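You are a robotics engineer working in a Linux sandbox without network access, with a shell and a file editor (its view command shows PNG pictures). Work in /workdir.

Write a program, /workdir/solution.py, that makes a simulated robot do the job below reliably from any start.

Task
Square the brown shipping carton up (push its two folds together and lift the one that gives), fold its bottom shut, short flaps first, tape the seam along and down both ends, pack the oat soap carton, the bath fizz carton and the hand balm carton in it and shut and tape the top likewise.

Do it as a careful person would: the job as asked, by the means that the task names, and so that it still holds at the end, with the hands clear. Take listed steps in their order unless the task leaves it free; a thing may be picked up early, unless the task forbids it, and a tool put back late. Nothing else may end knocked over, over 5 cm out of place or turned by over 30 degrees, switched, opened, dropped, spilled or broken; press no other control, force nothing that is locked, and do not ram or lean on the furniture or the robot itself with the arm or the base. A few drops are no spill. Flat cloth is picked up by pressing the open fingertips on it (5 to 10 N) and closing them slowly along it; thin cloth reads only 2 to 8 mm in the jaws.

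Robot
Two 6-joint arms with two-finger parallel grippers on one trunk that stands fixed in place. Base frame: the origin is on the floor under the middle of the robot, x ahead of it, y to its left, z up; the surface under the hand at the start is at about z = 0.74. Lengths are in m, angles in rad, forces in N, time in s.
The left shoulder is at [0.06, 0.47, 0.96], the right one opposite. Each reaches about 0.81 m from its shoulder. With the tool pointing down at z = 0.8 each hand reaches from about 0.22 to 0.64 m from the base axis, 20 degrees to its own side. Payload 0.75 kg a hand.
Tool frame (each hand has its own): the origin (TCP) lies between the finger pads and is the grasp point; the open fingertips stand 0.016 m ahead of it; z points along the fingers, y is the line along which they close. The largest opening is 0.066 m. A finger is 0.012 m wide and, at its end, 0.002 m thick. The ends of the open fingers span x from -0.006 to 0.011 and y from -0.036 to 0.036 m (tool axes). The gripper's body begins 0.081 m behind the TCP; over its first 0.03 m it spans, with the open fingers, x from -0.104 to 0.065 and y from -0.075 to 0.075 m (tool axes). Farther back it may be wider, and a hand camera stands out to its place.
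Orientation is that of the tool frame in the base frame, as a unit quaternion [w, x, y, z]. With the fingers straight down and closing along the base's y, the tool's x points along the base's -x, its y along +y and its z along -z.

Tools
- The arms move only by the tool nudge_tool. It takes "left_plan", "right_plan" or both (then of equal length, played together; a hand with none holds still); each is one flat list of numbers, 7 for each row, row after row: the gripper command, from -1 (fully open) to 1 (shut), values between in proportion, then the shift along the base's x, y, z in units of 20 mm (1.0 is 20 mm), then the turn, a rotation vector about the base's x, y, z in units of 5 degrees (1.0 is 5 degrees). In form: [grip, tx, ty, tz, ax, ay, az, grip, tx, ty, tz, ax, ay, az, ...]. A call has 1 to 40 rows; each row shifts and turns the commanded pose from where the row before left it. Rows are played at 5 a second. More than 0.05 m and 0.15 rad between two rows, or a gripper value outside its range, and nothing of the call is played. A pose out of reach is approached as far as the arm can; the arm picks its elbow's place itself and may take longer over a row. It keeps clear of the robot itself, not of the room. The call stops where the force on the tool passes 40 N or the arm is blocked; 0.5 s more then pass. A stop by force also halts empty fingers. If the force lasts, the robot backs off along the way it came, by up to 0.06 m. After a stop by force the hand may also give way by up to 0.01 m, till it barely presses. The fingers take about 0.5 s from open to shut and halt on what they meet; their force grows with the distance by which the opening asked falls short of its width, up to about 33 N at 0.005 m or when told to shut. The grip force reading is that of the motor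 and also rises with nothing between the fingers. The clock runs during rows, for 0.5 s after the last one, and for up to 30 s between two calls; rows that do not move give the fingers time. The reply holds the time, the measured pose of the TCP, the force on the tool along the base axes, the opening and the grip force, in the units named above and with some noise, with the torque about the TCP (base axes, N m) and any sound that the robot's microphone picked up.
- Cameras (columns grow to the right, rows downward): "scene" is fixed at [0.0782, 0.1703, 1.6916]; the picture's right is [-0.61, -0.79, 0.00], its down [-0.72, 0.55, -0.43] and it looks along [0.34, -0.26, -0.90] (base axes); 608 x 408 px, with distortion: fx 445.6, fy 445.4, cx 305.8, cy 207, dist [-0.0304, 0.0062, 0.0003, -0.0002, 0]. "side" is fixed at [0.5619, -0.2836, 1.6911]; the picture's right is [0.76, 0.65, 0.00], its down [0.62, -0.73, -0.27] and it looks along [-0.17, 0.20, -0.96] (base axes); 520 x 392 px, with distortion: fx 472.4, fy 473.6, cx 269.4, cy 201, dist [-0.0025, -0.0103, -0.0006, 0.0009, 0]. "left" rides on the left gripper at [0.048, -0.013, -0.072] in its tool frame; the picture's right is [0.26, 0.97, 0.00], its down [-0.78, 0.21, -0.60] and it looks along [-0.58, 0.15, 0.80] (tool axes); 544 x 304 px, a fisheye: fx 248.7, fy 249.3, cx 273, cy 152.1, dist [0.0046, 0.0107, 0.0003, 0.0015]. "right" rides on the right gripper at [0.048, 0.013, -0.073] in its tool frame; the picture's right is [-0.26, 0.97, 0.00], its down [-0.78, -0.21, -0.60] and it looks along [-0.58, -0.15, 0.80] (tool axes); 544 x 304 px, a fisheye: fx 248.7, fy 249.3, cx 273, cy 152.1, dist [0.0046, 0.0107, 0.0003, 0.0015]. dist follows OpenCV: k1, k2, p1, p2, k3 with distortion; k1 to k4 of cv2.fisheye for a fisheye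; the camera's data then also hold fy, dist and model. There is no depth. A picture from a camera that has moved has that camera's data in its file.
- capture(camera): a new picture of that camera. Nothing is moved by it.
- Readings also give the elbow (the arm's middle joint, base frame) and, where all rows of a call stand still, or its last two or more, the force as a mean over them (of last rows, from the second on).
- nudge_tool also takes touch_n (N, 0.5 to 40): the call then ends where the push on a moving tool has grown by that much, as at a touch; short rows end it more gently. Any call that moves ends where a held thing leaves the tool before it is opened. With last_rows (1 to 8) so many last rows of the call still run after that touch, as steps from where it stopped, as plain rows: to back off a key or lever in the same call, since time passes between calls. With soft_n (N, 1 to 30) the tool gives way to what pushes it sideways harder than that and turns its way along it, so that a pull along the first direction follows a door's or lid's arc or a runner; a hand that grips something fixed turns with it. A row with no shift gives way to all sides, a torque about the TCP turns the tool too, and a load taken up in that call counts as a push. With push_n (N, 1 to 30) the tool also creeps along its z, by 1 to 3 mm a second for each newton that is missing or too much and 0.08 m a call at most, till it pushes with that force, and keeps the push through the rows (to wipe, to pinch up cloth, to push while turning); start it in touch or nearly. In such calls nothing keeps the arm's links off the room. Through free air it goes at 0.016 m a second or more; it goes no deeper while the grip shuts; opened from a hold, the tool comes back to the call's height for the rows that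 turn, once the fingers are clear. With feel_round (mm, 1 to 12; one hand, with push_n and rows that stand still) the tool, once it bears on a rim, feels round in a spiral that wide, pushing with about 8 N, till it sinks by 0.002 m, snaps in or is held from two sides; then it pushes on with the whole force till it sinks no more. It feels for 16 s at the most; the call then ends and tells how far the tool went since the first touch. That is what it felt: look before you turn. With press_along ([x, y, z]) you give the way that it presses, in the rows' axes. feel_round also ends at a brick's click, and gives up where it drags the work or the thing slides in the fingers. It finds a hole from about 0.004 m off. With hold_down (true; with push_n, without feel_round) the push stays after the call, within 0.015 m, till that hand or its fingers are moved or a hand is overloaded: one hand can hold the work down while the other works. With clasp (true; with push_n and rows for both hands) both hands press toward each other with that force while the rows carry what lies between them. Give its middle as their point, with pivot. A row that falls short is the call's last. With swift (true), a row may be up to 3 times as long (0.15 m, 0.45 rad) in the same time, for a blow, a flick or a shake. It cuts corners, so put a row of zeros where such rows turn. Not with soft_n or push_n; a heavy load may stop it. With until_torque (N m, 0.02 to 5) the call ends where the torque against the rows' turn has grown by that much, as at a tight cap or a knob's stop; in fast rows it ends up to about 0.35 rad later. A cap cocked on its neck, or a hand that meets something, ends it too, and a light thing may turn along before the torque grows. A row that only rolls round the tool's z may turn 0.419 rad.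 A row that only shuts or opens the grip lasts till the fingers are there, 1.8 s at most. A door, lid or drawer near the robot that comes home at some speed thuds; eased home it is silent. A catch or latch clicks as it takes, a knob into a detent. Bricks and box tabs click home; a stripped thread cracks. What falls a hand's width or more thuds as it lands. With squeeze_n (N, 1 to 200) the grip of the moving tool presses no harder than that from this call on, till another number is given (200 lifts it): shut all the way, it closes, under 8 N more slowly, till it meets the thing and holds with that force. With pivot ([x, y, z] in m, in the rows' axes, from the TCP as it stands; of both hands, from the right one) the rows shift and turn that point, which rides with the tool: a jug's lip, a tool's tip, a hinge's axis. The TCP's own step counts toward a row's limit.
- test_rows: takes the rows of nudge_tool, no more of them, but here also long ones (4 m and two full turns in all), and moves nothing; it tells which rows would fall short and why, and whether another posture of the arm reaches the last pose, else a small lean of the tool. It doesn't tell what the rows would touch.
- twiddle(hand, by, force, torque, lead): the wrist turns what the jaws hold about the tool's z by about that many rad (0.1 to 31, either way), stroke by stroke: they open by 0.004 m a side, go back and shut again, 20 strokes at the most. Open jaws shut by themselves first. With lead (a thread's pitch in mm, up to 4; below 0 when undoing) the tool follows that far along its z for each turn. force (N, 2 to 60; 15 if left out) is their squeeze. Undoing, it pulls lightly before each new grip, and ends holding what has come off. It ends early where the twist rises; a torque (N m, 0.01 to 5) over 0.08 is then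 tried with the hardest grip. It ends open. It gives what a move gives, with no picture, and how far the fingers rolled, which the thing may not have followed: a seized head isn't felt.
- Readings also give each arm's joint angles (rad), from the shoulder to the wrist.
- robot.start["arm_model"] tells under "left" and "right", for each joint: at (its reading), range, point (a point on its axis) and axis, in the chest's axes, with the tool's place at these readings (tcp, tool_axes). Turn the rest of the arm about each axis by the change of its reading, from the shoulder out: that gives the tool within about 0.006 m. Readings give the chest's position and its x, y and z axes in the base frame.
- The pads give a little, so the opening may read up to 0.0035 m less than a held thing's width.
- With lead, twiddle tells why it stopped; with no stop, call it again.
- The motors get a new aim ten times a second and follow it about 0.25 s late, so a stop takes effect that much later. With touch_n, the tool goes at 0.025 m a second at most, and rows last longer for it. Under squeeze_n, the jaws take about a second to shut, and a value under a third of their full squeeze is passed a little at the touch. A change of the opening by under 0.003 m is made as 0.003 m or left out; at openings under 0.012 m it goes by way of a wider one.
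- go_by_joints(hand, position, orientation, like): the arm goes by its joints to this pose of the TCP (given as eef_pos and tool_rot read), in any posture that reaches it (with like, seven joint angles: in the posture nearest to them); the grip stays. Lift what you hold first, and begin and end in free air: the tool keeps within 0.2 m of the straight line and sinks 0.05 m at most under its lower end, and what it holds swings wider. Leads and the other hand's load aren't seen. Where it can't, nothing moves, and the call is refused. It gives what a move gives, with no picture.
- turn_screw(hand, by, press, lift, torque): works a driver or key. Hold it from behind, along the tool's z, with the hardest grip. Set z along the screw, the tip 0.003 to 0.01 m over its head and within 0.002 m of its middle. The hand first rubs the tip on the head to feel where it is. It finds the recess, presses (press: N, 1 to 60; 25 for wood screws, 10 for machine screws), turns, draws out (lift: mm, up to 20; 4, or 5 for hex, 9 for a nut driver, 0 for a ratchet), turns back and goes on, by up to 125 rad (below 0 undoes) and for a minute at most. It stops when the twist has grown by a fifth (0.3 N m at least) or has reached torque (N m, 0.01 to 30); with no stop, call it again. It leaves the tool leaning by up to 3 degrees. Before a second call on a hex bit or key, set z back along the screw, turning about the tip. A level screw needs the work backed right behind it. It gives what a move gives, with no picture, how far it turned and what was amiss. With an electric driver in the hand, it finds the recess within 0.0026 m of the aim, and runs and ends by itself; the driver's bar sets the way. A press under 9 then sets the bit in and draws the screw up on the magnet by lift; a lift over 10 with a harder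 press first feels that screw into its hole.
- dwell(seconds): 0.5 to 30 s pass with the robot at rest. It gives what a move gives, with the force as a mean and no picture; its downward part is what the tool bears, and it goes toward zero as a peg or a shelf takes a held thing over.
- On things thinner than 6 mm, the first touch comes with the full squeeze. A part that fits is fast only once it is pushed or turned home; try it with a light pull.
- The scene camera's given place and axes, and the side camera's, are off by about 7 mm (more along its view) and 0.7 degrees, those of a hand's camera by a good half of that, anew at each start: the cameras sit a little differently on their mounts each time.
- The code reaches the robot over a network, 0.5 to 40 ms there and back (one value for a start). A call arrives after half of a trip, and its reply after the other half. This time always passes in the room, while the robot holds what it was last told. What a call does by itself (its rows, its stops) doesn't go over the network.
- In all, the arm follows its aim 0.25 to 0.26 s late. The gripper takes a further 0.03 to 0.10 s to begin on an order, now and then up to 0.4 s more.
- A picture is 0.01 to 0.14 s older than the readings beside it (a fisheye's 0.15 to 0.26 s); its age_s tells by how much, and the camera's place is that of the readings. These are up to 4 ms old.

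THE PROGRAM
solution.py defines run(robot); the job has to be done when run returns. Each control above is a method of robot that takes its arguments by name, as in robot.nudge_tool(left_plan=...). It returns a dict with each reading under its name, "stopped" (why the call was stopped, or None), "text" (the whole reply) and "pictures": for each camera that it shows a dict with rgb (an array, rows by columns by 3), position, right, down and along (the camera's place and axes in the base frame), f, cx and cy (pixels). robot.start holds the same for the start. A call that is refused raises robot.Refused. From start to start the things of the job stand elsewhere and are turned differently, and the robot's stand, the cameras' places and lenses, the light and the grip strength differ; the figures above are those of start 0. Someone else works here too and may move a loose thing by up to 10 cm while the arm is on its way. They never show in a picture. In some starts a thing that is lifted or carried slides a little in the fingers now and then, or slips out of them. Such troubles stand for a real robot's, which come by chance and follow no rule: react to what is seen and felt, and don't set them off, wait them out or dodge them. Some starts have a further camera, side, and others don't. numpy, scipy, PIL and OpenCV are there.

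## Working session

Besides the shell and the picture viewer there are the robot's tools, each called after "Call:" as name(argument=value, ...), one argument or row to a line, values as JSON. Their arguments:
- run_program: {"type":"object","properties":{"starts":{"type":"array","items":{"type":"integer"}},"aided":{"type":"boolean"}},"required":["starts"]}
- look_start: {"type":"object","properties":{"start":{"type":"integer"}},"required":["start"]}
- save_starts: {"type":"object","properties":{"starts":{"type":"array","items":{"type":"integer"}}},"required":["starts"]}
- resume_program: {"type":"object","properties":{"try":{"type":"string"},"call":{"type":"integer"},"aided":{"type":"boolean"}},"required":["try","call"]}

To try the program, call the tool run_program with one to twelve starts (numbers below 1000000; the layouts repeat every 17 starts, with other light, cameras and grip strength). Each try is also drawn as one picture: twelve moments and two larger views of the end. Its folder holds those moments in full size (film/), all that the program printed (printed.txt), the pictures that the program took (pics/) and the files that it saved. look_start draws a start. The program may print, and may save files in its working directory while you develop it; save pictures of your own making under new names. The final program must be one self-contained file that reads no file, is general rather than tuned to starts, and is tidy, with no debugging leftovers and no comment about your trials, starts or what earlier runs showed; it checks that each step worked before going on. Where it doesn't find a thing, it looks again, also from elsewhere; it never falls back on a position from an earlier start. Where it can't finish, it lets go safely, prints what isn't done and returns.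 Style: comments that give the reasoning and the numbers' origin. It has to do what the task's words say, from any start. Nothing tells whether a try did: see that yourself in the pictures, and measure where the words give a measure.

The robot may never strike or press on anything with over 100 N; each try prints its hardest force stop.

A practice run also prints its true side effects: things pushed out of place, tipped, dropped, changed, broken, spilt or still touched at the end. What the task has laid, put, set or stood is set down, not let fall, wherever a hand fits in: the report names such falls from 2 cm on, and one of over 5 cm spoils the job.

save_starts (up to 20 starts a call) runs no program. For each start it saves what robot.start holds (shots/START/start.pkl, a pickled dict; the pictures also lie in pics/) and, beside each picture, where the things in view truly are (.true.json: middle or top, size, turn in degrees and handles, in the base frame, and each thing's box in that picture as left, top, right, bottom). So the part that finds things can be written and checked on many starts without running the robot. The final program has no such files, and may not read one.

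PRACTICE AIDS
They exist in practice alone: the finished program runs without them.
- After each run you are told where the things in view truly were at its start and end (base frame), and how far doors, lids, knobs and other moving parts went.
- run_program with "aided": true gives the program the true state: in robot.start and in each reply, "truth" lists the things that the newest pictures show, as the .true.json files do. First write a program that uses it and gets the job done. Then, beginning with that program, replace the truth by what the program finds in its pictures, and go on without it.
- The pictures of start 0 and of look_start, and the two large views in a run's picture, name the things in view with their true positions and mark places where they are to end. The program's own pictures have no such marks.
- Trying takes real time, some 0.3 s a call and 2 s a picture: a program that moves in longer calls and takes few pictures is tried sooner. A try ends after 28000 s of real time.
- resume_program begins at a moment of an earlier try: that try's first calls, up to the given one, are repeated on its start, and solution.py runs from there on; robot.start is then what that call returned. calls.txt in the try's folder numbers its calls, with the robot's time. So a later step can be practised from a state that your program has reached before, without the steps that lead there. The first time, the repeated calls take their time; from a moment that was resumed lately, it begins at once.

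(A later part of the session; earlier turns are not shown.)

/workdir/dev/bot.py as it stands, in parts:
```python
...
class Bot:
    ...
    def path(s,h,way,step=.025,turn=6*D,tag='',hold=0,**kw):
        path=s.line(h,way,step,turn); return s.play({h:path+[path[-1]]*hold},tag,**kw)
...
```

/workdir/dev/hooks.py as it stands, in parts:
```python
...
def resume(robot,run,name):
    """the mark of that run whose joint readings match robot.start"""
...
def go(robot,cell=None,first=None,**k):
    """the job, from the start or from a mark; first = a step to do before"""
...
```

```bash
cd /workdir/dev && grep -n -E "STEP|PRINT|grip|there|red |DID|REFUSED" ../runs/094_start120/log.txt | cut -c1-200 | head -80
```

```text
2:STEP first recover wall 0s
6:#335 ca init:43 t455   C[0.307, -0.219, 0.866] y-36 t90 bB53 bW91 fB54 fT2 lB90 lT0 lW89 rB88 rT0 rW89 red [0.686, -0.331, 0.769] y106 t0
10:#339 ca init:43 t459   C[0.307, -0.219, 0.866] y-36 t90 bB53 bW91 fB54 fT2 lB90 lT0 lW89 rB88 rT0 rW89 red [0.686, -0.331, 0.769] y106 t0
26:#349 ca init:43 t472   C[0.307, -0.219, 0.866] y-36 t90 bB53 bT0 bW91 fB54 lB90 lT0 lW89 rB88 rT0 rW89 red [0.686, -0.331, 0.769] y106 t0
29:#352 ca init:43 t475   C[0.307, -0.219, 0.866] y-36 t90 bB53 bT0 bW91 fB54 lB90 lT0 lW89 rB88 rT0 rW89 red [0.686, -0.331, 0.769] y106 t0
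32:#355 ca init:43 t478   C[0.307, -0.219, 0.866] y-36 t90 bB53 bT0 bW91 fB54 lB90 lT0 lW89 rB88 rW89 red [0.686, -0.331, 0.769] y106 t0
35:#358 ca init:43 t480   C[0.307, -0.219, 0.866] y-36 t90 bB53 bT0 bW91 fB54 lB90 lT0 lW89 rB88 rW89 red [0.686, -0.331, 0.769] y106 t0
36:#359 ca peek:47 t480   C[0.307, -0.219, 0.866] y-36 t90 bB53 bT0 bW91 fB54 fT2 lB90 lT0 lW89 rB88 rW89 red [0.686, -0.331, 0.769] y106 t0
38:STEP getting the fallen tape gun back rescue_gun wall 37s
51:#372 ca init:43 t508   C[0.307, -0.219, 0.866] y-36 t90 bB53 bT0 bW91 fB54 fT2 lB90 lT0 lW89 rB88 rW89 red [0.461, -0.63, 0.769] y109 t0
54:#375 ca init:43 t511   C[0.307, -0.219, 0.866] y-36 t90 bB53 bT0 bW91 fB54 fT2 lB90 lT0 lW89 rB88 rW89 red [0.461, -0.63, 0.769] y109 t0
55:#376 ca peek:47 t511   C[0.307, -0.219, 0.866] y-36 t90 bB53 bT0 bW91 fB54 fT2 lB90 lT0 lW89 rB88 rW89 red [0.461, -0.63, 0.769] y109 t0
57:STEP getting the fallen tape gun back rescue_gun wall 69s
60:#379 ca init:43 t514   C[0.307, -0.219, 0.866] y-36 t90 bB53 bT0 bW91 fB54 fT2 lB90 lT0 lW89 rB88 rW89 red [0.461, -0.63, 0.769] y109 t0
63:#382 ca init:43 t517   C[0.307, -0.219, 0.866] y-36 t90 bB53 bT0 bW91 fB54 lB90 lT0 lW89 rB88 rT0 rW89 red [0.461, -0.63, 0.769] y109 t0
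67:#386 ca init:43 t521   C[0.307, -0.219, 0.866] y-36 t90 bB53 bT0 bW91 fB54 fT2 lB90 lT0 lW89 rB88 rW89 red [0.461, -0.63, 0.769] y109 t0
68:   there tape [-1.5 0.8 1.4] 0.3
80:#398 ca init:43 t543   C[0.307, -0.219, 0.866] y-36 t90 bB53 bT0 bW91 fB54 fT2 lB90 lT0 lW89 rB88 rW89 red [0.323, -0.559, 0.892] y109 t28
81:   grip [51.3 0.6 0.9 -1.6]
82:DID fetch_gun
88:REFUSED return_gun:1958 the tape gun slipped out of the right hand
89:PRINT Trouble while getting the fallen tape gun back: the tape gun slipped out of the right hand
90:#403 ca peek:47 t551   C[0.307, -0.219, 0.866] y-36 t90 fB54 fT2 rB88 rT0 rW89 red [0.408, -0.633, 0.769] y1 t0
92:STEP getting the fallen tape gun back recover wall 117s
97:#408 ca init:43 t561   C[0.307, -0.219, 0.866] y-36 t90 bB53 bT0 bW91 fB54 fT2 lB90 lT0 lW89 rB88 rW89 red [0.408, -0.633, 0.769] y1 t0
116:#421 ca init:43 t576   C[0.307, -0.219, 0.866] y-36 t90 bB53 bT0 bW91 fB54 fT2 lB90 lT0 lW89 rB88 rT0 rW89 red [0.408, -0.633, 0.769] y1 t0
119:#424 ca init:43 t578   C[0.307, -0.219, 0.866] y-36 t90 bB53 bT0 bW91 fB54 lB90 lT0 lW89 rB88 rT0 rW89 red [0.408, -0.633, 0.769] y1 t0
120:#425 ca peek:47 t578   C[0.307, -0.219, 0.866] y-36 t90 bB53 bT0 bW91 fB54 lB90 lT0 lW89 rB88 rT0 rW89 red [0.408, -0.633, 0.769] y1 t0
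122:STEP closing its bottom close wall 143s
158:DID fold
162:#461 ca init:43 t630   C[0.303, -0.221, 0.866] y-36 t90 bB90 bW92 fB91 fT3 lB97 lT0 lW88 rB93 rT0 rW88 red [0.408, -0.633, 0.769] y1 t0
166:#465 ca init:43 t635   C[0.303, -0.221, 0.866] y-36 t90 bB90 bW92 fB91 fT3 lB97 lT0 lW88 rB93 rT0 rW88 red [0.408, -0.633, 0.769] y1 t0
171:#470 ca init:43 t641   C[0.303, -0.221, 0.866] y-36 t90 bB90 bW92 fB91 fT3 lB97 lT0 lW88 rB93 rT0 rW88 red [0.408, -0.633, 0.769] y1 t0
172:   there tape [-1.9 -1.4 0.1] -0.3
183:#481 ca init:43 t660   C[0.303, -0.22, 0.866] y-36 t90 bB90 bW92 fB91 fT3 lB97 lT0 lW88 rB93 rT0 rW88 red [0.397, -0.619, 0.896] y2 t28
184:   grip [47.8 5.3 1.2 3.4]
185:DID fetch_gun
191:#486 ca init:43 t673   C[0.303, -0.22, 0.866] y-36 t90 bB90 bW92 fB91 fT3 lB97 lT0 lW88 rB93 rT0 rW88 red [0.522, -0.294, 1.038] y-140 t90
192:   grip [47.4 4.6 1.3 2.7]
226:DID run_tape
246:#538 ca init:43 t790   C[0.304, -0.219, 0.866] y-36 t90 bB90 fB90 fT1 rB92 rT0 rW88 red [0.495, -0.617, 0.769] y5 t0
249:#541 ca init:43 t794   C[0.304, -0.219, 0.866] y-36 t90 fB90 fT1 rB92 rT0 rW88 red [0.495, -0.617, 0.769] y5 t0
252:#544 ca init:43 t797   C[0.304, -0.219, 0.866] y-36 t90 rW88 red [0.495, -0.617, 0.769] y5 t0
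255:#547 ca init:43 t800   C[0.304, -0.219, 0.866] y-36 t90 red [0.495, -0.617, 0.769] y5 t0
259:#551 ca init:43 t804   C[0.304, -0.219, 0.866] y-36 t90 bB90 bT1 bW92 fB90 lB91 lT0 lW88 rB92 rW88 red [0.495, -0.617, 0.769] y5 t0
267:STEP closing its bottom close wall 471s
270:#559 ca init:43 t811   C[0.304, -0.219, 0.866] y-36 t90 bB90 bW92 fB90 fT1 lB91 lT0 lW88 rB92 rT0 rW88 red [0.495, -0.617, 0.769] y5 t0
274:#563 ca init:43 t816   C[0.304, -0.219, 0.866] y-36 t90 bB90 bW92 fB90 fT1 lB91 lT0 lW88 rB92 rT0 rW88 red [0.495, -0.617, 0.769] y5 t0
275:#564 ca peek:47 t816   C[0.304, -0.219, 0.866] y-36 t90 bB90 bW92 fB90 fT1 lB91 lT0 lW88 rB92 rT0 rW88 red [0.495, -0.617, 0.769] y5 t0
277:STEP turning it over roll wall 479s
```

View /workdir/runs/094_start120/film.png

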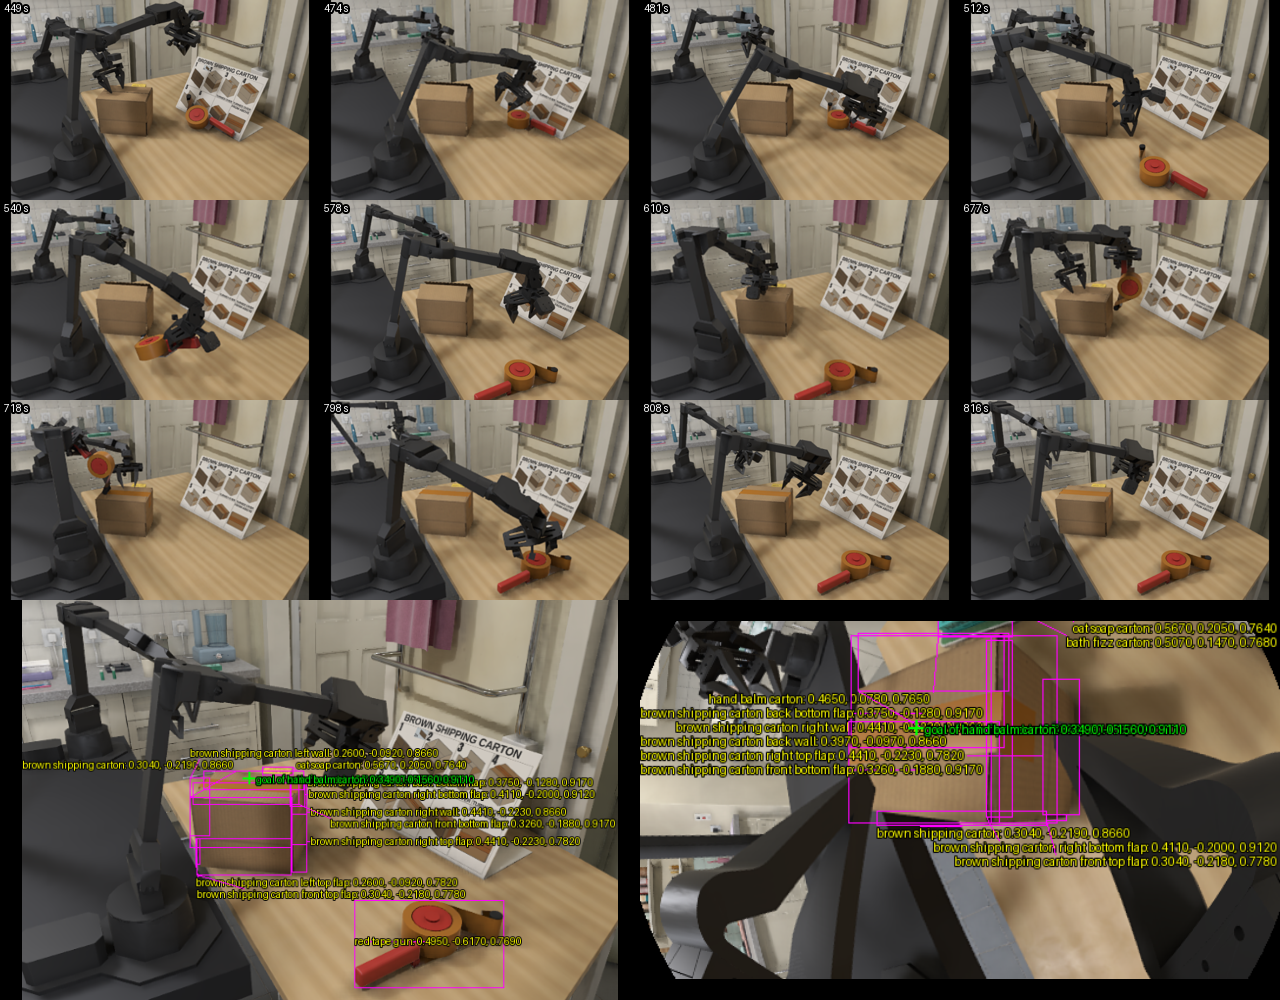

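```bash
cd /workdir/dev && sed -n '38,50p;82,89p;185,192p;226,246p' ../runs/094_start120/log.txt | cut -c1-190
```

```text
STEP getting the fallen tape gun back rescue_gun wall 37s
#360 nu drag_gun:2150 t483 r[0.594 -0.531 0.908] e[-2 -2 -2][-0 0 -0] F[-2 0 0] w30 
#361 go go_by_joints:575 t484 r[0.691 -0.297 0.855] e[-2 5 2][0 0 1] F[-4 -2 2] w30 
#362 nu drag_gun:2151 t486 r[0.692 -0.301 0.810] e[-1 2 2][0 -0 0] F[1 -0 1] w30 
#363 nu drag_gun:2152 t487 r[0.693 -0.304 0.806] e[-0 -1 -2][-0 0 -0] F[-2 -0 1] w30 
#364 nu drag_gun:2152 t488 r[0.692 -0.303 0.806] e[-1 -1 -2][-0 0 -0] F[-1 -1 0] w30 
#365 nu drag_gun:2153 t490 r[0.695 -0.302 0.802] e[2 0 9][0 -0 -0] F[-6 -3 20] w30 
#366 nu bear:515 t492 r[0.693 -0.302 0.802] e[0 0 9][0 0 -0] F[5 1 8] w30 
#367 nu drag_gun:2155 t499 r[0.534 -0.511 0.804] e[3 8 11][0 -0 0] F[4 1 8] w30 
#368 nu drag_gun:2155 t505 r[0.463 -0.610 0.859] e[-1 -1 6][0 -0 -0] F[1 0 -2] w30 
#369 nu look:1310 t506 r[0.464 -0.610 0.861] e[-0 -1 8][0 0 -0] F[0 -0 -2] w66 
#370 go go_by_joints:575 t507 r[0.354 -0.634 0.923] e[1 -1 0][-0 -0 -0] F[2 -2 -1] w66 
#371 nu init:43 t508 r[0.353 -0.634 0.923] e[-0 -1 -0][-0 -0 0] F[3 -2 -2] w66 
DID fetch_gun
MARK 398 call 398
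#399 go go_by_joints:575 t545 l[0.399 0.250 1.051] e[1 1 -1][0 0 0] F[2 -1 0] w66 
#400 go go_by_joints:575 t546 l[0.301 0.450 1.031] e[1 -0 1][-0 0 0] F[2 0 0] w66 
#401 nu return_gun:1956 t550 r[0.389 -0.600 0.901] e[2 0 1][-0 -0 0] F[1 -2 -5] w22 
#402 nu return_gun:1957 t551 r[0.388 -0.599 0.901] e[1 1 1][0 -0 -0] F[2 -1 -5] w22 
REFUSED return_gun:1958 the tape gun slipped out of the right hand
PRINT Trouble while getting the fallen tape gun back: the tape gun slipped out of the right hand
DID fetch_gun
MARK 481 call 481
#482 nu stand_off:1999 t664 r[0.413 -0.581 0.944] e[1 -1 1][0 -0 0] F[-0 -0 -5] w22 
#483 nu stand_off:1999 t668 r[0.440 -0.514 0.993] e[-0 0 2][-0 -0 0] F[0 -0 -5] w22 
#484 nu run_tape:2009 t672 r[0.533 -0.262 1.077] e[0 1 5][0 -0 -0] F[-3 -1 -5] w22 
#485 nu init:43 t673 r[0.533 -0.262 1.077] e[0 1 5][0 -0 0] F[-2 0 -4] w22 
#486 ca init:43 t673   C[0.303, -0.22, 0.866] y-36 t90 bB90 bW92 fB91 fT3 lB97 lT0 lW88 rB93 rT0 rW88 red [0.522, -0.294, 1.038] y-140 t90
   grip [47.4 4.6 1.3 2.7]
DID run_tape
MARK 519 call 519
#520 nu stand_off:1999 t752 r[0.218 -0.060 1.220] e[2 2 -0][-0 -0 -0] F[0 1 -5] w22 
#521 nu stand_off:1999 t755 r[0.357 -0.186 1.165] e[1 -1 4][-0 -0 -1] F[1 3 -2] w22 
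#522 nu stand_off:1999 t758 r[0.415 -0.332 1.126] e[2 -1 2][-0 -0 -0] F[3 0 -2] w22 
#523 nu stand_off:1999 t760 r[0.417 -0.469 1.117] e[1 -1 2][-0 -0 0] F[3 -1 -2] w22 
#524 nu stand_off:1999 t762 r[0.440 -0.517 0.995] e[-0 -4 3][-0 -0 -0] F[1 0 -2] w22 
#525 go go_by_joints:575 t764 l[0.462 0.183 1.039] e[2 1 -2][0 0 -0] F[3 -2 1] w50 
#526 go go_by_joints:575 t765 l[0.301 0.450 1.032] e[1 -0 2][0 -0 -0] F[2 0 0] w50 
#527 nu return_gun:1956 t769 r[0.418 -0.558 0.944] e[1 -1 3][-0 -0 0] F[0 -1 -3] w22 
#528 nu return_gun:1956 t772 r[0.388 -0.600 0.899] e[3 -0 5][-0 -0 0] F[1 0 -3] w22 
#529 nu return_gun:1957 t774 r[0.385 -0.599 0.894] e[-1 -1 -1][-0 0 -0] F[0 1 -3] w22 
#530 nu return_gun:1958 t778 r[0.472 -0.638 0.820] e[4 -4 6][-0 -1 -1] F[-3 1 -1] w22 
#531 nu return_gun:1960 t781 r[0.463 -0.637 0.756] e[-1 0 -2][0 0 -1] F[1 -2 0] w22 
#532 nu leave_gun:1943 t783 r[0.463 -0.637 0.750] e[-0 -0 -0][0 0 0] F[-3 1 4] w22 stopped in row 9 (right hand): the force on the tool changed by as much as was asked; the commanded pose no
#533 nu leave_gun:1946 t784 r[0.468 -0.639 0.757] e[5 -2 7][-0 -1 0] F[2 -1 -1] w50 
#534 nu leave_gun:1947 t787 r[0.466 -0.638 0.847] e[3 -1 7][-0 -1 0] F[1 -1 -2] w50 
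#535 nu look:1310 t788 r[0.466 -0.638 0.848] e[4 -1 9][-0 -1 -0] F[1 0 -1] w66 
#536 go go_by_joints:575 t789 r[0.512 -0.530 0.935] e[0 2 -1][0 0 0] F[-0 0 -1] w66 
#537 nu init:43 t790 r[0.512 -0.530 0.936] e[1 2 -0][0 0 0] F[-0 0 -1] w66 
#538 ca init:43 t790   C[0.304, -0.219, 0.866] y-36 t90 bB90 fB90 fT1 rB92 rT0 rW88 red [0.495, -0.617, 0.769] y5 t0
```

```bash
cd /workdir && ls runs/083_start106/ | grep -E "mark|log|print"; ls runs/067_start12 | grep -E "mark|log|print"; grep -h -E "red \[" runs/0[5-9]*/log.txt | grep -oE "red \[[^]]*\] y-?[0-9]+ t[0-9]+" | awk '{z=$4; gsub(/\]/,"",z); t=$6; gsub(/t/,"",t); if (z+0<0.80 && t+0>40) print}' | sort | uniq -c | sort -rn | head -20; for d in runs/0[5-9]*; do [ -f $d/log.txt ] && n=$(grep -E "red \[[^]]*0\.7[0-9]+\] y-?[0-9]+ t(9[0-9]|8[0-9]|1[0-9][0-9])" $d/log.txt | wc -l) && [ $n -gt 0 ] && echo $d $n; done
```

```text
log.txt
mark_123.pk
mark_151.pk
mark_203.pk
mark_237.pk
mark_254.pk
mark_256.pk
mark_277.pk
mark_315.pk
mark_354.pk
mark_393.pk
mark_433.pk
mark_69.pk
printed.txt
log.txt
mark_135.pk
mark_169.pk
mark_222.pk
mark_253.pk
mark_282.pk
mark_327.pk
mark_362.pk
mark_370.pk
mark_451.pk
mark_493.pk
mark_537.pk
mark_541.pk
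mark_565.pk
mark_600.pk
mark_604.pk
mark_628.pk
mark_668.pk
mark_672.pk
mark_69.pk
mark_721.pk
mark_757.pk
mark_783.pk
mark_785.pk
mark_824.pk
mark_865.pk
mark_904.pk
mark_943.pk
printed.txt
     61 red [0.532, -0.423, 0.767] y103 t176
     44 red [0.433, -0.651, 0.789] y92 t90
runs/067_start12 46
runs/083_start106 32
runs/088_start106 6
runs/089_start106 6
runs/090_start12 15
```

```bash
cd /workdir && for r in 083_start106 088_start106 089_start106 090_start12 067_start12; do echo == $r; grep -E "^resume|MARK|PRINT|REFUSED" runs/$r/log.txt | cut -c1-130 | tr '\n' ';' | cut -c1-1200; echo; done
```

```text
== 083_start106
MARK 69 call 69;MARK 123 call 123;MARK 151 call 151;MARK 203 call 203;MARK 237 call 237;MARK 254 call 254;REFUSED go_by_joints:559 the tape gun slipped out of the right hand;PRINT Trouble while closing its bottom: the tape gun slipped out of the right hand;MARK 256 call 256;PRINT Trouble while closing its bottom: cannot find the carton;MARK 277 call 277;PRINT Trouble while closing its bottom: cannot find the tape gun;MARK 315 call 315;PRINT Trouble while closing its bottom: cannot find the tape gun;MARK 354 call 354;PRINT Trouble while closing its bottom: cannot find the tape gun;MARK 393 call 393;PRINT Trouble while closing its bottom: cannot find the tape gun;MARK 433 call 433;

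== 088_start106
resume /workdir/runs/083_start106/mark_277.pk 0.019;MARK a call 313;PRINT Trouble while first: the hands have no room there;MARK 314 call 314;

== 089_start106
resume /workdir/runs/083_start106/mark_277.pk 0.019;MARK 325 call 325;MARK 331 call 331;PRINT the hands have no room there;PRINT the hands have no room there;PRINT the hands have no room there;PRINT the hands have no room there;MARK 374 call 374;MARK stop call 374;

== 090_start12
resume /workdir/runs/067_start12/mark_785.pk 0.0;MARK 806 call 806;MARK 884 call 884;REFUSED fetch_gun:1986 the tape gun slipped out of the right hand;PRINT Trouble while closing its top: the tape gun slipped out of the right hand;MARK 946 call 946;MARK 967 call 967;MARK 1047 call 1047;MARK 1067 call 1067;MARK 1105 call 1105;MARK 1140 call 1140;MARK 1148 call 1148;MARK 1153 call 1153;PRINT The carton is packed and taped shut.;

== 067_start12
MARK 69 call 69;MARK 135 call 135;MARK 169 call 169;MARK 222 call 222;MARK 253 call 253;MARK 282 call 282;MARK 327 call 327;MARK 362 call 362;MARK 370 call 370;MARK 451 call 451;MARK 493 call 493;MARK 537 call 537;MARK 541 call 541;MARK 565 call 565;MARK 600 call 600;MARK 604 call 604;MARK 628 call 628;MARK 668 call 668;MARK 672 call 672;MARK 721 call 721;MARK 757 call 757;MARK 783 call 783;REFUSED go_by_joints:546 the tape gun slipped out of the right hand;PRINT Trouble while closing its top: the tape gun slipped out of the right hand;MARK 785 call 785;PRINT Trouble while closing its top: cannot find the tape gun;MARK 824 call 824;PRINT Trouble while closing its top: cannot find the tape gun;MARK 865 call 865;PRINT Trouble while closing its top: cannot find the tape gun;MARK 904 call 904;PRINT Trouble while closing its top: cannot find the tape gun;MARK 943 call 943;
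```

```bash
cd /workdir && cat > solution.py <<'EOF'
import sys; sys.path.insert(0,'/workdir/dev')
from hooks import *
def run(robot):
    cell=resume(robot,'083_start106','*')
    go(robot,cell,first=recover,stop=lambda what,name,cell: name=='close',patience=3,goods=0)
EOF
head -3 runs/089_start106/calls.txt; head -4 runs/089_start106/log.txt | cut -c1-200; sed -n '255,259p;276,280p' runs/083_start106/calls.txt | cut -c1-100
```

```text
1 1.3 s go_by_joints
2 2.6 s go_by_joints
3 3.9 s go_by_joints
resume /workdir/runs/083_start106/mark_277.pk 0.019
STEP first part wall 3s
#278 go go_by_joints:559 t396 r[0.418 -0.484 0.928] e[-1 0 -2][0 0 -0] F[-1 0 -0] w66 
#279 nu init:43 t398 r[0.419 -0.484 0.928] e[-1 -0 -2][0 0 -0] F[-1 -0 1] w66 
255 362.0 s go_by_joints
256 363.6 s go_by_joints
257 363.6 s capture
258 367.2 s nudge_tool
259 368.3 s go_by_joints
276 388.6 s nudge_tool
277 388.6 s capture
278 394.5 s capture
279 396.3 s nudge_tool
280 397.2 s go_by_joints
```

Call:
resume_program(
  try="083_start106",
  call=278,
  aided=true,
)

```text
start 106: the program ran to its end; ended at 441 s after 38 calls; force stops 0; side effects: none; picture: runs/095_start106/film.png
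truly, at the start (base frame, m): oat soap carton middle [0.487, 0.091, 0.764], turned 71.0 degrees; brown shipping carton inside top [0.448, -0.212, 0.818], turned -84.0 degrees; bath fizz carton middle [0.414, 0.132, 0.768], turned 71.0 degrees; hand balm carton middle [0.337, 0.153, 0.765], turned 71.0 degrees; green work board middle [0.414, 0.127, 0.744], turned 71.0 degrees; brown shipping carton front bottom flap middle [0.404, -0.216, 0.742], turned to 0.0 degrees (shut 90.0, open 0.0); brown shipping carton left bottom flap middle [0.404, -0.181, 0.748], turned to 0.0 degrees (shut 90.0, open 0.0); brown shipping carton back bottom flap middle [0.418, -0.365, 0.751], turned to 0.0 degrees (shut 90.0, open 0.0); brown shipping carton left wall middle [0.489, -0.172, 0.748], turned to 2.0 degrees (shut 90.0, open 0.0); brown shipping carton back wall middle [0.507, -0.357, 0.751], turned to 178.0 degrees (shut 90.0, open 0.0); brown shipping carton left top flap middle [0.573, -0.164, 0.748], turned to 0.0 degrees (shut 90.0, open 0.0); brown shipping carton front top flap middle [0.581, -0.199, 0.742], turned to 0.0 degrees (shut 90.0, open 0.0); brown shipping carton back top flap middle [0.595, -0.348, 0.751], turned to 0.0 degrees (shut 90.0, open 0.0); red tape gun middle [0.423, -0.605, 0.769], turned 6.0 degrees; carton leaflet middle [0.788, -0.253, 0.873], turned -94.0 degrees
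truly, at the end (base frame, m): brown shipping carton middle [0.335, -0.214, 0.866], turned -35.0 degrees; oat soap carton middle [0.487, 0.091, 0.764], turned 71.0 degrees; brown shipping carton inside top [0.379, -0.152, 0.911], turned -35.0 degrees; bath fizz carton middle [0.414, 0.132, 0.768], turned 71.0 degrees; hand balm carton middle [0.337, 0.153, 0.765], turned 71.0 degrees; brown shipping carton left bottom flap middle [0.318, -0.107, 0.913], turned to 90.3 degrees (shut 90.0, open 0.0); brown shipping carton back bottom flap middle [0.403, -0.111, 0.94], turned to 53.2 degrees (shut 90.0, open 0.0); brown shipping carton front bottom flap middle [0.353, -0.189, 0.94], turned to 53.3 degrees (shut 90.0, open 0.0); brown shipping carton left wall middle [0.286, -0.086, 0.866], turned to 91.5 degrees (shut 90.0, open 0.0); brown shipping carton right bottom flap middle [0.437, -0.194, 0.911], turned to 92.9 degrees (shut 90.0, open 0.0); brown shipping carton back wall middle [0.42, -0.086, 0.866], turned to 88.5 degrees (shut 90.0, open 0.0); red tape gun middle [0.557, -0.654, 0.769], turned 77.0 degrees; brown shipping carton left top flap middle [0.286, -0.086, 0.782], turned to -0.0 degrees (shut 90.0, open 0.0); brown shipping carton front top flap middle [0.336, -0.214, 0.778], turned to 1.5 degrees (shut 90.0, open 0.0); brown shipping carton back top flap middle [0.42, -0.087, 0.778], turned to 0.1 degrees (shut 90.0, open 0.0); brown shipping carton right top flap middle [0.469, -0.215, 0.782], turned to -0.0 degrees (shut 90.0, open 0.0)
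truly, parts that move: brown shipping carton front bottom flap turns from 90 (shut) to 0 (open) degrees: 0 at the start, 0 to 90.4 on the way, 53.3 at the end; brown shipping carton left bottom flap turns from 90 (shut) to 0 (open) degrees: 0 at the start, 0 to 156.9 on the way, 90.3 at the end; brown shipping carton back bottom flap turns from 90 (shut) to 0 (open) degrees: 0 at the start, 0 to 90.4 on the way, 53.2 at the end; brown shipping carton left wall turns from 90 (shut) to 0 (open) degrees: 2 at the start, 2 to 135 on the way, 91.5 at the end; brown shipping carton back wall turns from 90 (shut) to 0 (open) degrees: 178 at the start, 45 to 178 on the way, 88.5 at the end; brown shipping carton left top flap turns from 90 (shut) to 0 (open) degrees: 0 at the start, 0 to 0 on the way, -0 at the end; brown shipping carton front top flap turns from 90 (shut) to 0 (open) degrees: 0 at the start, 0 to 2.3 on the way, 1.5 at the end; brown shipping carton back top flap turns from 90 (shut) to 0 (open) degrees: 0 at the start, -1 to 2.2 on the way, 0.1 at the end
stopped at 315
calls 315 t 440 wall 472
```

```bash
cd /workdir && cat > solution.py <<'EOF'
import sys; sys.path.insert(0,'/workdir/dev')
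from hooks import *
def run(robot):
    cell=resume(robot,'067_start12','785')
    go(robot,cell,first=recover,patience=3,goods=0)
EOF
grep -E "STEP|red \[" runs/095_start106/log.txt | sed -E 's/C\[.*red/red/' | cut -c1-120 | uniq -f4 | head; sed -n '783,787p' runs/067_start12/calls.txt
```

```text
STEP first recover wall 423s
#293 ca init:43 t412   red [0.433, -0.651, 0.789] y92 t90
STEP getting the fallen tape gun back rescue_gun wall 455s
#311 ca init:43 t437   red [0.557, -0.654, 0.769] y77 t0
STEP closing its bottom close wall 472s
783 1111.4 s capture
784 1113.4 s go_by_joints
785 1114.9 s go_by_joints
786 1114.9 s capture
787 1119.9 s nudge_tool
```

Call:
resume_program(
  try="067_start12",
  call=786,
  aided=true,
)

```text
start 12: the program ran to its end; ended at 1528 s after 256 calls; force stops 0; side effects: none; picture: runs/096_start12/film.png
truly, at the start (base frame, m): brown shipping carton middle [0.453, -0.174, 0.742], turned -102.0 degrees; oat soap carton middle [0.42, 0.045, 0.764], turned -25.0 degrees; brown shipping carton inside top [0.41, -0.165, 0.818], turned -102.0 degrees; bath fizz carton middle [0.468, 0.113, 0.768], turned -25.0 degrees; hand balm carton middle [0.497, 0.188, 0.765], turned -25.0 degrees; brown shipping carton front bottom flap middle [0.366, -0.156, 0.742], turned to 0.0 degrees (shut 90.0, open 0.0); brown shipping carton left bottom flap middle [0.377, -0.122, 0.748], turned to 0.0 degrees (shut 90.0, open 0.0); brown shipping carton left wall middle [0.46, -0.14, 0.748], turned to 2.0 degrees (shut 90.0, open 0.0); brown shipping carton back bottom flap middle [0.335, -0.303, 0.751], turned to 0.0 degrees (shut 90.0, open 0.0); brown shipping carton back wall middle [0.422, -0.321, 0.751], turned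 to 178.0 degrees (shut 90.0, open 0.0); brown shipping carton left top flap middle [0.543, -0.157, 0.748], turned to 0.0 degrees (shut 90.0, open 0.0); brown shipping carton front top flap middle [0.54, -0.192, 0.742], turned to 0.0 degrees (shut 90.0, open 0.0); green work board middle [0.462, 0.114, 0.744], turned -25.0 degrees; brown shipping carton back top flap middle [0.509, -0.339, 0.751], turned to 0.0 degrees (shut 90.0, open 0.0); carton leaflet middle [0.766, -0.213, 0.873], turned -106.0 degrees
truly, at the end (base frame, m): brown shipping carton middle [0.418, -0.063, 0.792], turned -37.0 degrees; oat soap carton middle [0.367, -0.085, 0.762], turned 50.0 degrees; brown shipping carton inside top [0.372, -0.125, 0.748], turned -37.0 degrees; bath fizz carton middle [0.405, -0.128, 0.766], turned 55.0 degrees; hand balm carton middle [0.372, -0.119, 0.799], turned 55.0 degrees; brown shipping carton back top flap middle [0.353, -0.159, 0.843], turned to 90.3 degrees (shut 90.0, open 0.0); brown shipping carton back wall middle [0.331, -0.189, 0.792], turned to 92.1 degrees (shut 90.0, open 0.0); brown shipping carton right top flap middle [0.433, -0.171, 0.839], turned to 90.2 degrees (shut 90.0, open 0.0); brown shipping carton right wall middle [0.464, -0.193, 0.792], turned to 87.9 degrees (shut 90.0, open 0.0); brown shipping carton front top flap middle [0.395, -0.094, 0.843], turned to 90.3 degrees (shut 90.0, open 0.0); brown shipping carton left top flap middle [0.316, -0.081, 0.839], turned to 90.4 degrees (shut 90.0, open 0.0); brown shipping carton back bottom flap middle [0.353, -0.159, 0.742], turned to 90.0 degrees (shut 90.0, open 0.0); red tape gun middle [0.568, -0.611, 0.769], turned 3.0 degrees
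truly, parts that move: brown shipping carton front bottom flap turns from 90 (shut) to 0 (open) degrees: 0 at the start, 0 to 90.5 on the way, 90 at the end; brown shipping carton left bottom flap turns from 90 (shut) to 0 (open) degrees: 0 at the start, 0 to 157.7 on the way, 89.7 at the end; brown shipping carton left wall turns from 90 (shut) to 0 (open) degrees: 2 at the start, 2 to 135 on the way, 87.9 at the end; brown shipping carton back bottom flap turns from 90 (shut) to 0 (open) degrees: 0 at the start, 0 to 90.4 on the way, 90 at the end; brown shipping carton back wall turns from 90 (shut) to 0 (open) degrees: 178 at the start, 45 to 178 on the way, 92.1 at the end; brown shipping carton left top flap turns from 90 (shut) to 0 (open) degrees: 0 at the start, -0.9 to 158 on the way, 90.4 at the end; brown shipping carton front top flap turns from 90 (shut) to 0 (open) degrees: 0 at the start, -0.1 to 90.3 on the way, 90.3 at the end; brown shipping carton back top flap turns from 90 (shut) to 0 (open) degrees: 0 at the start, -1 to 90.4 on the way, 90.3 at the end
[#836 t1195] Trouble while getting the fallen tape gun back: the tape gun slipped out of the right hand
[#1040 t1528] The carton is packed and taped shut.
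calls 1040 t 1528 wall 1980
```

```bash
cd /workdir && grep -E "STEP|red \[|PRINT" runs/096_start12/log.txt | sed -E 's/C\[.*red/red/' | cut -c1-120 | uniq -f4 | head -40; awk '/^#81[0-9]|^#82[0-9]|^#83[0-7]|REFUSED/' runs/096_start12/log.txt | grep -v " ca " | cut -c1-170
```

```text
STEP first recover wall 1340s
#789 ca init:43 t1122   red [0.532, -0.423, 0.767] y103 t176
STEP getting the fallen tape gun back rescue_gun wall 1374s
#819 ca init:43 t1162   red [0.484, -0.628, 0.767] y109 t176
STEP getting the fallen tape gun back rescue_gun wall 1404s
PRINT Trouble while getting the fallen tape gun back: the tape gun slipped out of the right hand
#837 ca peek:47 t1195   red [0.454, -0.651, 0.79] y2 t90
STEP getting the fallen tape gun back recover wall 1443s
#841 ca init:43 t1203   red [0.453, -0.651, 0.789] y2 t90
STEP getting the fallen tape gun back rescue_gun wall 1479s
#873 ca init:43 t1246   red [0.451, -0.779, 0.769] y-17 t0
STEP closing its top close wall 1504s
#941 ca init:43 t1345   red [0.451, -0.779, 0.769] y-17 t0
#960 ca init:43 t1376   red [0.367, -0.699, 0.888] y-18 t32
#965 ca init:43 t1389   red [0.551, -0.253, 0.959] y63 t94
#1017 ca init:43 t1508   red [0.568, -0.611, 0.769] y3 t0
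STEP closing its top close wall 1969s
STEP clearing the hands <lambda> wall 1975s
#1040 ca peek:47 t1528   red [0.568, -0.611, 0.769] y3 t0
PRINT The carton is packed and taped shut.
#810 nu drag_gun:2152 t1146 r[0.526 -0.393 0.806] e[-1 1 -2][-0 0 0] F[-3 -0 1] w30 
#811 nu drag_gun:2152 t1147 r[0.529 -0.395 0.809] e[2 -1 1][-0 0 -0] F[-0 0 0] w30 
#812 nu drag_gun:2153 t1149 r[0.531 -0.392 0.797] e[3 2 4][0 -1 -0] F[-1 0 19] w30 
#813 nu bear:515 t1150 r[0.528 -0.392 0.797] e[1 2 4][0 0 -0] F[2 1 7] w30 
#814 nu drag_gun:2155 t1157 r[0.473 -0.609 0.817] e[-0 -3 2][0 0 -1] F[1 -1 -2] w30 
#815 nu drag_gun:2155 t1159 r[0.474 -0.609 0.855] e[0 -3 2][0 0 -1] F[0 -0 -2] w30 
#816 nu look:1310 t1160 r[0.474 -0.609 0.856] e[1 -3 3][0 0 -1] F[1 1 -2] w66 
#817 go go_by_joints:575 t1161 r[0.461 -0.606 0.948] e[0 -1 -1][-0 -0 -0] F[0 -0 -2] w66 
#818 nu init:43 t1162 r[0.461 -0.606 0.950] e[1 -1 0][-0 -0 -0] F[-1 -0 -1] w66 
#820 go go_by_joints:575 t1164 r[0.440 -0.693 0.917] e[-1 -1 1][-0 0 0] F[-1 1 1] w66 
#821 nu init:43 t1165 r[0.440 -0.692 0.917] e[-1 -1 1][-0 0 0] F[-0 0 0] w66 
#824 nu turn_over:2208 t1168 r[0.440 -0.692 0.916] e[-1 -1 -0][-0 0 -0] F[-2 1 0] w50 
#825 go go_by_joints:575 t1170 r[0.512 -0.735 0.818] e[1 1 3][-0 -0 0] F[-3 2 0] w50 
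#826 nu turn_over:2209 t1171 r[0.511 -0.734 0.777] e[-0 2 1][-0 -0 0] F[-1 1 0] w50 
#827 nu turn_over:2210 t1172 r[0.513 -0.738 0.777] e[1 -2 2][-0 -0 -0] F[-2 2 1] w50 
#828 nu turn_over:2210 t1173 r[0.510 -0.734 0.774] e[-1 2 -2][0 0 -0] F[0 -1 1] w50 
#829 nu turn_over:2211 t1175 r[0.511 -0.734 0.744] e[-1 1 -2][1 0 -0] F[-0 0 1] w50 
#830 nu take_gun:1897 t1176 r[0.511 -0.736 0.743] e[-0 0 -2][0 -0 0] F[2 -1 -0] w50 
#831 nu take_gun:1897 t1178 r[0.509 -0.736 0.743] e[-2 -1 -3][-0 1 -0] F[3 -3 -2] w50 
#832 nu take_gun:1898 t1180 r[0.509 -0.736 0.743] e[-2 0 -3][-0 0 -0] F[2 -1 -0] w22 
#833 nu turn_over:2213 t1187 r[0.372 -0.657 0.965] e[-1 -2 -1][-0 0 -1] F[0 -0 -4] w22 
#834 nu turn_over:2213 t1190 r[0.373 -0.658 1.043] e[-1 -3 -3][-0 1 -1] F[-0 -1 -6] w22 
#835 nu turn_over:2214 t1192 r[0.372 -0.659 1.044] e[-1 -4 -2][-0 1 -1] F[0 -0 -6] w22 
#836 nu lay_down:2182 t1195 r[0.458 -0.654 1.033] e[-0 0 2][-0 -0 0] F[-2 1 -5] w22 
REFUSED lay_down:2182 the tape gun slipped out of the right hand
```

View /workdir/runs/096_start12/film.png

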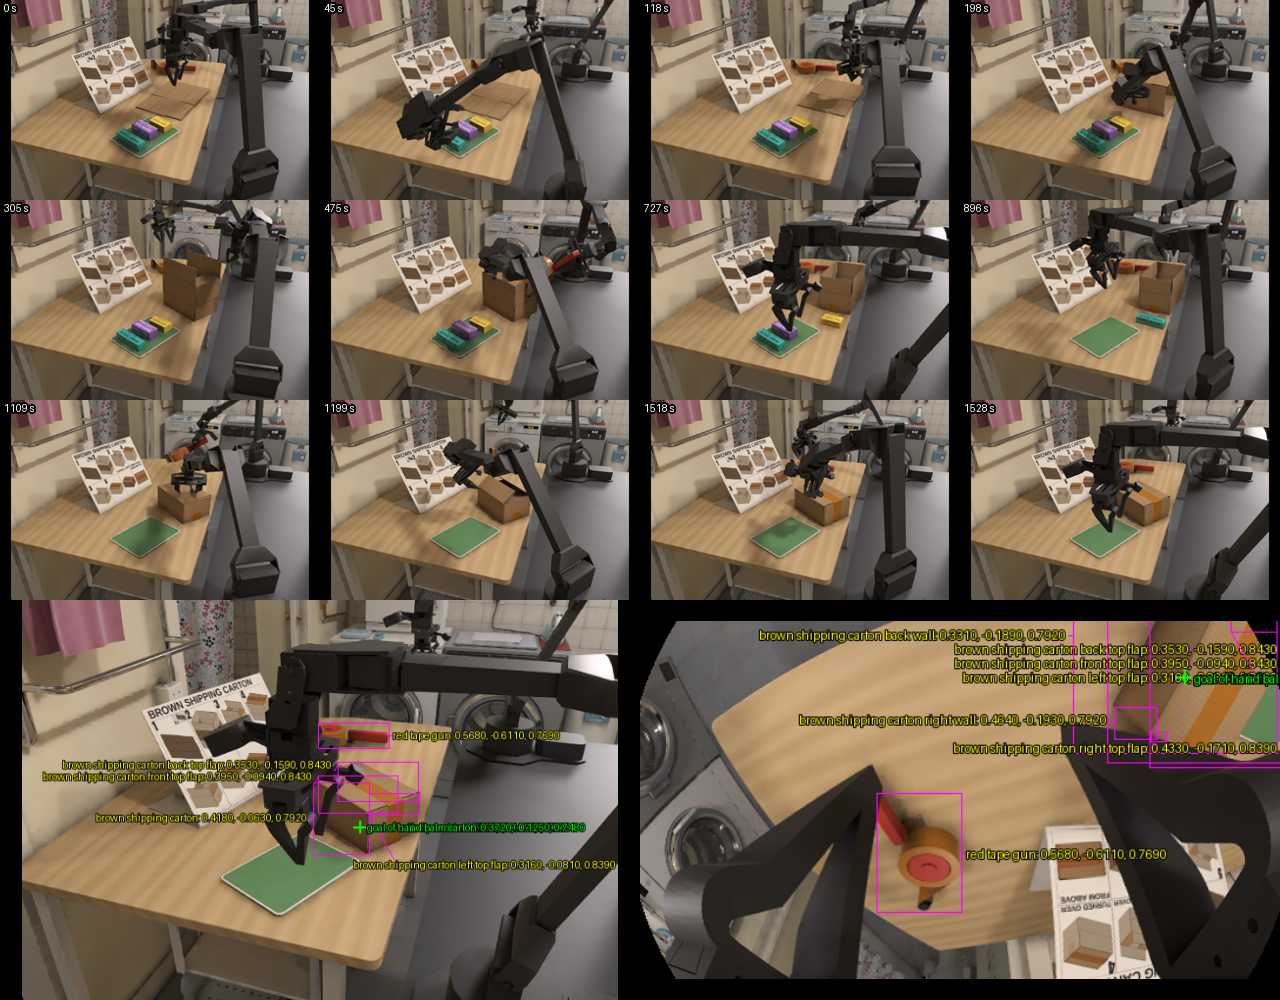

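```bash
cd /workdir && cp dev/stub_full.py solution.py && cat solution.py && df -h /workdir | tail -1
```

```text
import sys; sys.path.insert(0,'/workdir/dev')
from hooks import *
def run(robot): go(robot,goods=1,patience=3)
/dev/vda        252G   36G   46G  45% /
```

Call:
run_program(
  starts=[130,131,132,133,134,135,136,137,138,139,140,141],
  aided=true,
)

```text
start 130: the program ran to its end; ended at 1419 s after 958 calls; force stops 0; side effects: none; picture: runs/097_start130/film.png
truly, at the start (base frame, m): brown shipping carton middle [0.444, -0.161, 0.742], turned -120.0 degrees; oat soap carton middle [0.303, 0.085, 0.764], turned -73.0 degrees; brown shipping carton inside top [0.405, -0.139, 0.818], turned -120.0 degrees; bath fizz carton middle [0.386, 0.095, 0.768], turned -73.0 degrees; hand balm carton middle [0.46, 0.124, 0.765], turned -73.0 degrees; brown shipping carton back bottom flap middle [0.292, -0.246, 0.751], turned to 0.0 degrees (shut 90.0, open 0.0); brown shipping carton back wall middle [0.369, -0.291, 0.751], turned to 178.0 degrees (shut 90.0, open 0.0); brown shipping carton front bottom flap middle [0.367, -0.117, 0.742], turned to 0.0 degrees (shut 90.0, open 0.0); brown shipping carton left bottom flap middle [0.388, -0.088, 0.748], turned to 0.0 degrees (shut 90.0, open 0.0); brown shipping carton left wall middle [0.462, -0.131, 0.748], turned to 2.0 degrees (shut 90.0, open 0.0); brown shipping carton back top flap middle [0.445, -0.335, 0.751], turned to 0.0 degrees (shut 90.0, open 0.0); brown shipping carton front top flap middle [0.521, -0.206, 0.742], turned to 0.0 degrees (shut 90.0, open 0.0); brown shipping carton left top flap middle [0.535, -0.173, 0.748], turned to 0.0 degrees (shut 90.0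, open 0.0); green work board middle [0.382, 0.1, 0.744], turned -73.0 degrees; carton leaflet middle [0.707, -0.169, 0.873], turned -92.0 degrees; red tape gun middle [0.433, -0.561, 0.769], turned 6.0 degrees
truly, at the end (base frame, m): brown shipping carton middle [0.438, -0.082, 0.792], turned -36.0 degrees; oat soap carton middle [0.385, -0.103, 0.763], turned -127.0 degrees; brown shipping carton inside top [0.393, -0.144, 0.748], turned -36.0 degrees; bath fizz carton middle [0.427, -0.145, 0.766], turned 54.0 degrees; hand balm carton middle [0.389, -0.141, 0.799], turned 54.0 degrees; red tape gun middle [0.444, -0.556, 0.769], turned 6.0 degrees; brown shipping carton back top flap middle [0.37, -0.175, 0.843], turned to 90.4 degrees (shut 90.0, open 0.0); brown shipping carton back wall middle [0.348, -0.206, 0.792], turned to 89.9 degrees (shut 90.0, open 0.0); brown shipping carton right top flap middle [0.453, -0.187, 0.838], turned to 92.1 degrees (shut 90.0, open 0.0); brown shipping carton right wall middle [0.483, -0.21, 0.792], turned to 90.1 degrees (shut 90.0, open 0.0); brown shipping carton left top flap middle [0.333, -0.101, 0.838], turned to 92.0 degrees (shut 90.0, open 0.0); brown shipping carton front top flap middle [0.416, -0.113, 0.843], turned to 90.5 degrees (shut 90.0, open 0.0); brown shipping carton back bottom flap middle [0.37, -0.175, 0.742], turned to 90.0 degrees (shut 90.0, open 0.0)
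truly, parts that move: brown shipping carton back bottom flap turns from 90 (shut) to 0 (open) degrees: 0 at the start, 0 to 90.9 on the way, 90 at the end; brown shipping carton back wall turns from 90 (shut) to 0 (open) degrees: 178 at the start, 45 to 178 on the way, 89.9 at the end; brown shipping carton front bottom flap turns from 90 (shut) to 0 (open) degrees: 0 at the start, 0 to 91 on the way, 90 at the end; brown shipping carton left bottom flap turns from 90 (shut) to 0 (open) degrees: 0 at the start, 0 to 158.2 on the way, 89.7 at the end; brown shipping carton left wall turns from 90 (shut) to 0 (open) degrees: 2 at the start, 2 to 135 on the way, 90.1 at the end; brown shipping carton back top flap turns from 90 (shut) to 0 (open) degrees: 0 at the start, -4.7 to 90.5 on the way, 90.4 at the end; brown shipping carton front top flap turns from 90 (shut) to 0 (open) degrees: 0 at the start, -0.1 to 90.5 on the way, 90.5 at the end; brown shipping carton left top flap turns from 90 (shut) to 0 (open) degrees: 0 at the start, -0.3 to 158 on the way, 92 at the end
[#958 t1419] The carton is packed and taped shut.
calls 958 t 1419 wall 2057

start 131: the program ran to its end; ended at 1410 s after 951 calls; force stops 0; side effects: none; picture: runs/097_start131/film.png
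truly, at the start (base frame, m): brown shipping carton middle [0.453, -0.174, 0.742], turned -102.0 degrees; oat soap carton middle [0.42, 0.045, 0.764], turned -25.0 degrees; brown shipping carton inside top [0.41, -0.165, 0.818], turned -102.0 degrees; bath fizz carton middle [0.468, 0.113, 0.768], turned -25.0 degrees; hand balm carton middle [0.497, 0.188, 0.765], turned -25.0 degrees; brown shipping carton back wall middle [0.422, -0.321, 0.751], turned to 178.0 degrees (shut 90.0, open 0.0); brown shipping carton back bottom flap middle [0.335, -0.303, 0.751], turned to 0.0 degrees (shut 90.0, open 0.0); brown shipping carton front bottom flap middle [0.366, -0.156, 0.742], turned to 0.0 degrees (shut 90.0, open 0.0); brown shipping carton right bottom flap middle [0.332, -0.338, 0.744], turned to -0.0 degrees (shut 90.0, open 0.0); brown shipping carton left wall middle [0.46, -0.14, 0.748], turned to 2.0 degrees (shut 90.0, open 0.0); brown shipping carton left bottom flap middle [0.377, -0.122, 0.748], turned to 0.0 degrees (shut 90.0, open 0.0); brown shipping carton back top flap middle [0.509, -0.339, 0.751], turned to 0.0 degrees (shut 90.0, open 0.0); brown shipping carton front top flap middle [0.54, -0.192, 0.742], turned to 0.0 degrees (shut 90.0, open 0.0); brown shipping carton left top flap middle [0.543, -0.157, 0.748], turned to 0.0 degrees (shut 90.0, open 0.0); green work board middle [0.462, 0.114, 0.744], turned -25.0 degrees; carton leaflet middle [0.766, -0.213, 0.873], turned -106.0 degrees
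truly, at the end (base frame, m): brown shipping carton middle [0.438, -0.079, 0.792], turned -37.0 degrees; oat soap carton middle [0.389, -0.103, 0.762], turned 53.0 degrees; brown shipping carton inside top [0.392, -0.141, 0.748], turned -37.0 degrees; bath fizz carton middle [0.427, -0.14, 0.766], turned 53.0 degrees; hand balm carton middle [0.388, -0.136, 0.799], turned 54.0 degrees; brown shipping carton back top flap middle [0.373, -0.175, 0.843], turned to 90.2 degrees (shut 90.0, open 0.0); brown shipping carton back wall middle [0.35, -0.205, 0.792], turned to 92.1 degrees (shut 90.0, open 0.0); brown shipping carton left top flap middle [0.336, -0.097, 0.839], turned to 90.4 degrees (shut 90.0, open 0.0); brown shipping carton front top flap middle [0.415, -0.11, 0.843], turned to 90.3 degrees (shut 90.0, open 0.0); brown shipping carton back bottom flap middle [0.373, -0.175, 0.742], turned to 90.0 degrees (shut 90.0, open 0.0); red tape gun middle [0.571, -0.606, 0.769], turned 4.0 degrees
truly, parts that move: brown shipping carton back wall turns from 90 (shut) to 0 (open) degrees: 178 at the start, 45 to 178 on the way, 92.1 at the end; brown shipping carton back bottom flap turns from 90 (shut) to 0 (open) degrees: 0 at the start, 0 to 90.4 on the way, 90 at the end; brown shipping carton front bottom flap turns from 90 (shut) to 0 (open) degrees: 0 at the start, 0 to 90.5 on the way, 90 at the end; brown shipping carton right bottom flap turns from 90 (shut) to 0 (open) degrees: -0 at the start, -0 to 153.9 on the way, 89.8 at the end; brown shipping carton left wall turns from 90 (shut) to 0 (open) degrees: 2 at the start, 2 to 135 on the way, 87.9 at the end; brown shipping carton left bottom flap turns from 90 (shut) to 0 (open) degrees: 0 at the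 start, 0 to 158.2 on the way, 89.7 at the end; brown shipping carton back top flap turns from 90 (shut) to 0 (open) degrees: 0 at the start, -1.8 to 90.4 on the way, 90.2 at the end; brown shipping carton front top flap turns from 90 (shut) to 0 (open) degrees: 0 at the start, -1.1 to 90.3 on the way, 90.3 at the end
[#591 t866] Trouble while packing the bath fizz carton: the bath fizz carton was not where it had been seen
[#951 t1410] The carton is packed and taped shut.
calls 951 t 1410 wall 2022

start 132: the program ran to its end; ended at 1327 s after 889 calls; force stops 0; side effects: none; picture: runs/097_start132/film.png
truly, at the start (base frame, m): brown shipping carton middle [0.47, -0.106, 0.742], turned -104.0 degrees; oat soap carton middle [0.352, 0.143, 0.764], turned -63.0 degrees; brown shipping carton inside top [0.427, -0.095, 0.818], turned -104.0 degrees; bath fizz carton middle [0.432, 0.166, 0.768], turned -63.0 degrees; hand balm carton middle [0.501, 0.207, 0.765], turned -63.0 degrees; brown shipping carton front bottom flap middle [0.384, -0.084, 0.742], turned to 0.0 degrees (shut 90.0, open 0.0); brown shipping carton left bottom flap middle [0.397, -0.051, 0.748], turned to 0.0 degrees (shut 90.0, open 0.0); brown shipping carton back bottom flap middle [0.347, -0.229, 0.751], turned to 0.0 degrees (shut 90.0, open 0.0); brown shipping carton left wall middle [0.479, -0.072, 0.748], turned to 2.0 degrees (shut 90.0, open 0.0); brown shipping carton right bottom flap middle [0.342, -0.264, 0.744], turned to -0.0 degrees (shut 90.0, open 0.0); brown shipping carton back wall middle [0.433, -0.251, 0.751], turned to 178.0 degrees (shut 90.0, open 0.0); green work board middle [0.427, 0.17, 0.744], turned -63.0 degrees; brown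 shipping carton left top flap middle [0.561, -0.093, 0.748], turned to 0.0 degrees (shut 90.0, open 0.0); brown shipping carton front top flap middle [0.556, -0.128, 0.742], turned to 0.0 degrees (shut 90.0, open 0.0); brown shipping carton back top flap middle [0.519, -0.273, 0.751], turned to 0.0 degrees (shut 90.0, open 0.0); carton leaflet middle [0.725, -0.082, 0.873], turned -92.0 degrees
truly, at the end (base frame, m): brown shipping carton middle [0.438, -0.071, 0.792], turned -38.0 degrees; oat soap carton middle [0.389, -0.096, 0.762], turned 52.0 degrees; brown shipping carton inside top [0.39, -0.132, 0.748], turned -38.0 degrees; bath fizz carton middle [0.423, -0.138, 0.766], turned 52.0 degrees; hand balm carton middle [0.39, -0.127, 0.799], turned 53.0 degrees; red tape gun middle [0.46, -0.518, 0.769], turned 4.0 degrees; brown shipping carton back top flap middle [0.371, -0.166, 0.843], turned to 90.3 degrees (shut 90.0, open 0.0); brown shipping carton back wall middle [0.347, -0.196, 0.792], turned to 92.0 degrees (shut 90.0, open 0.0); brown shipping carton front top flap middle [0.414, -0.102, 0.843], turned to 90.3 degrees (shut 90.0, open 0.0); brown shipping carton left top flap middle [0.335, -0.087, 0.839], turned to 90.2 degrees (shut 90.0, open 0.0); brown shipping carton back bottom flap middle [0.371, -0.166, 0.742], turned to 90.0 degrees (shut 90.0, open 0.0); green work board middle [0.428, 0.17, 0.744], turned -63.0 degrees
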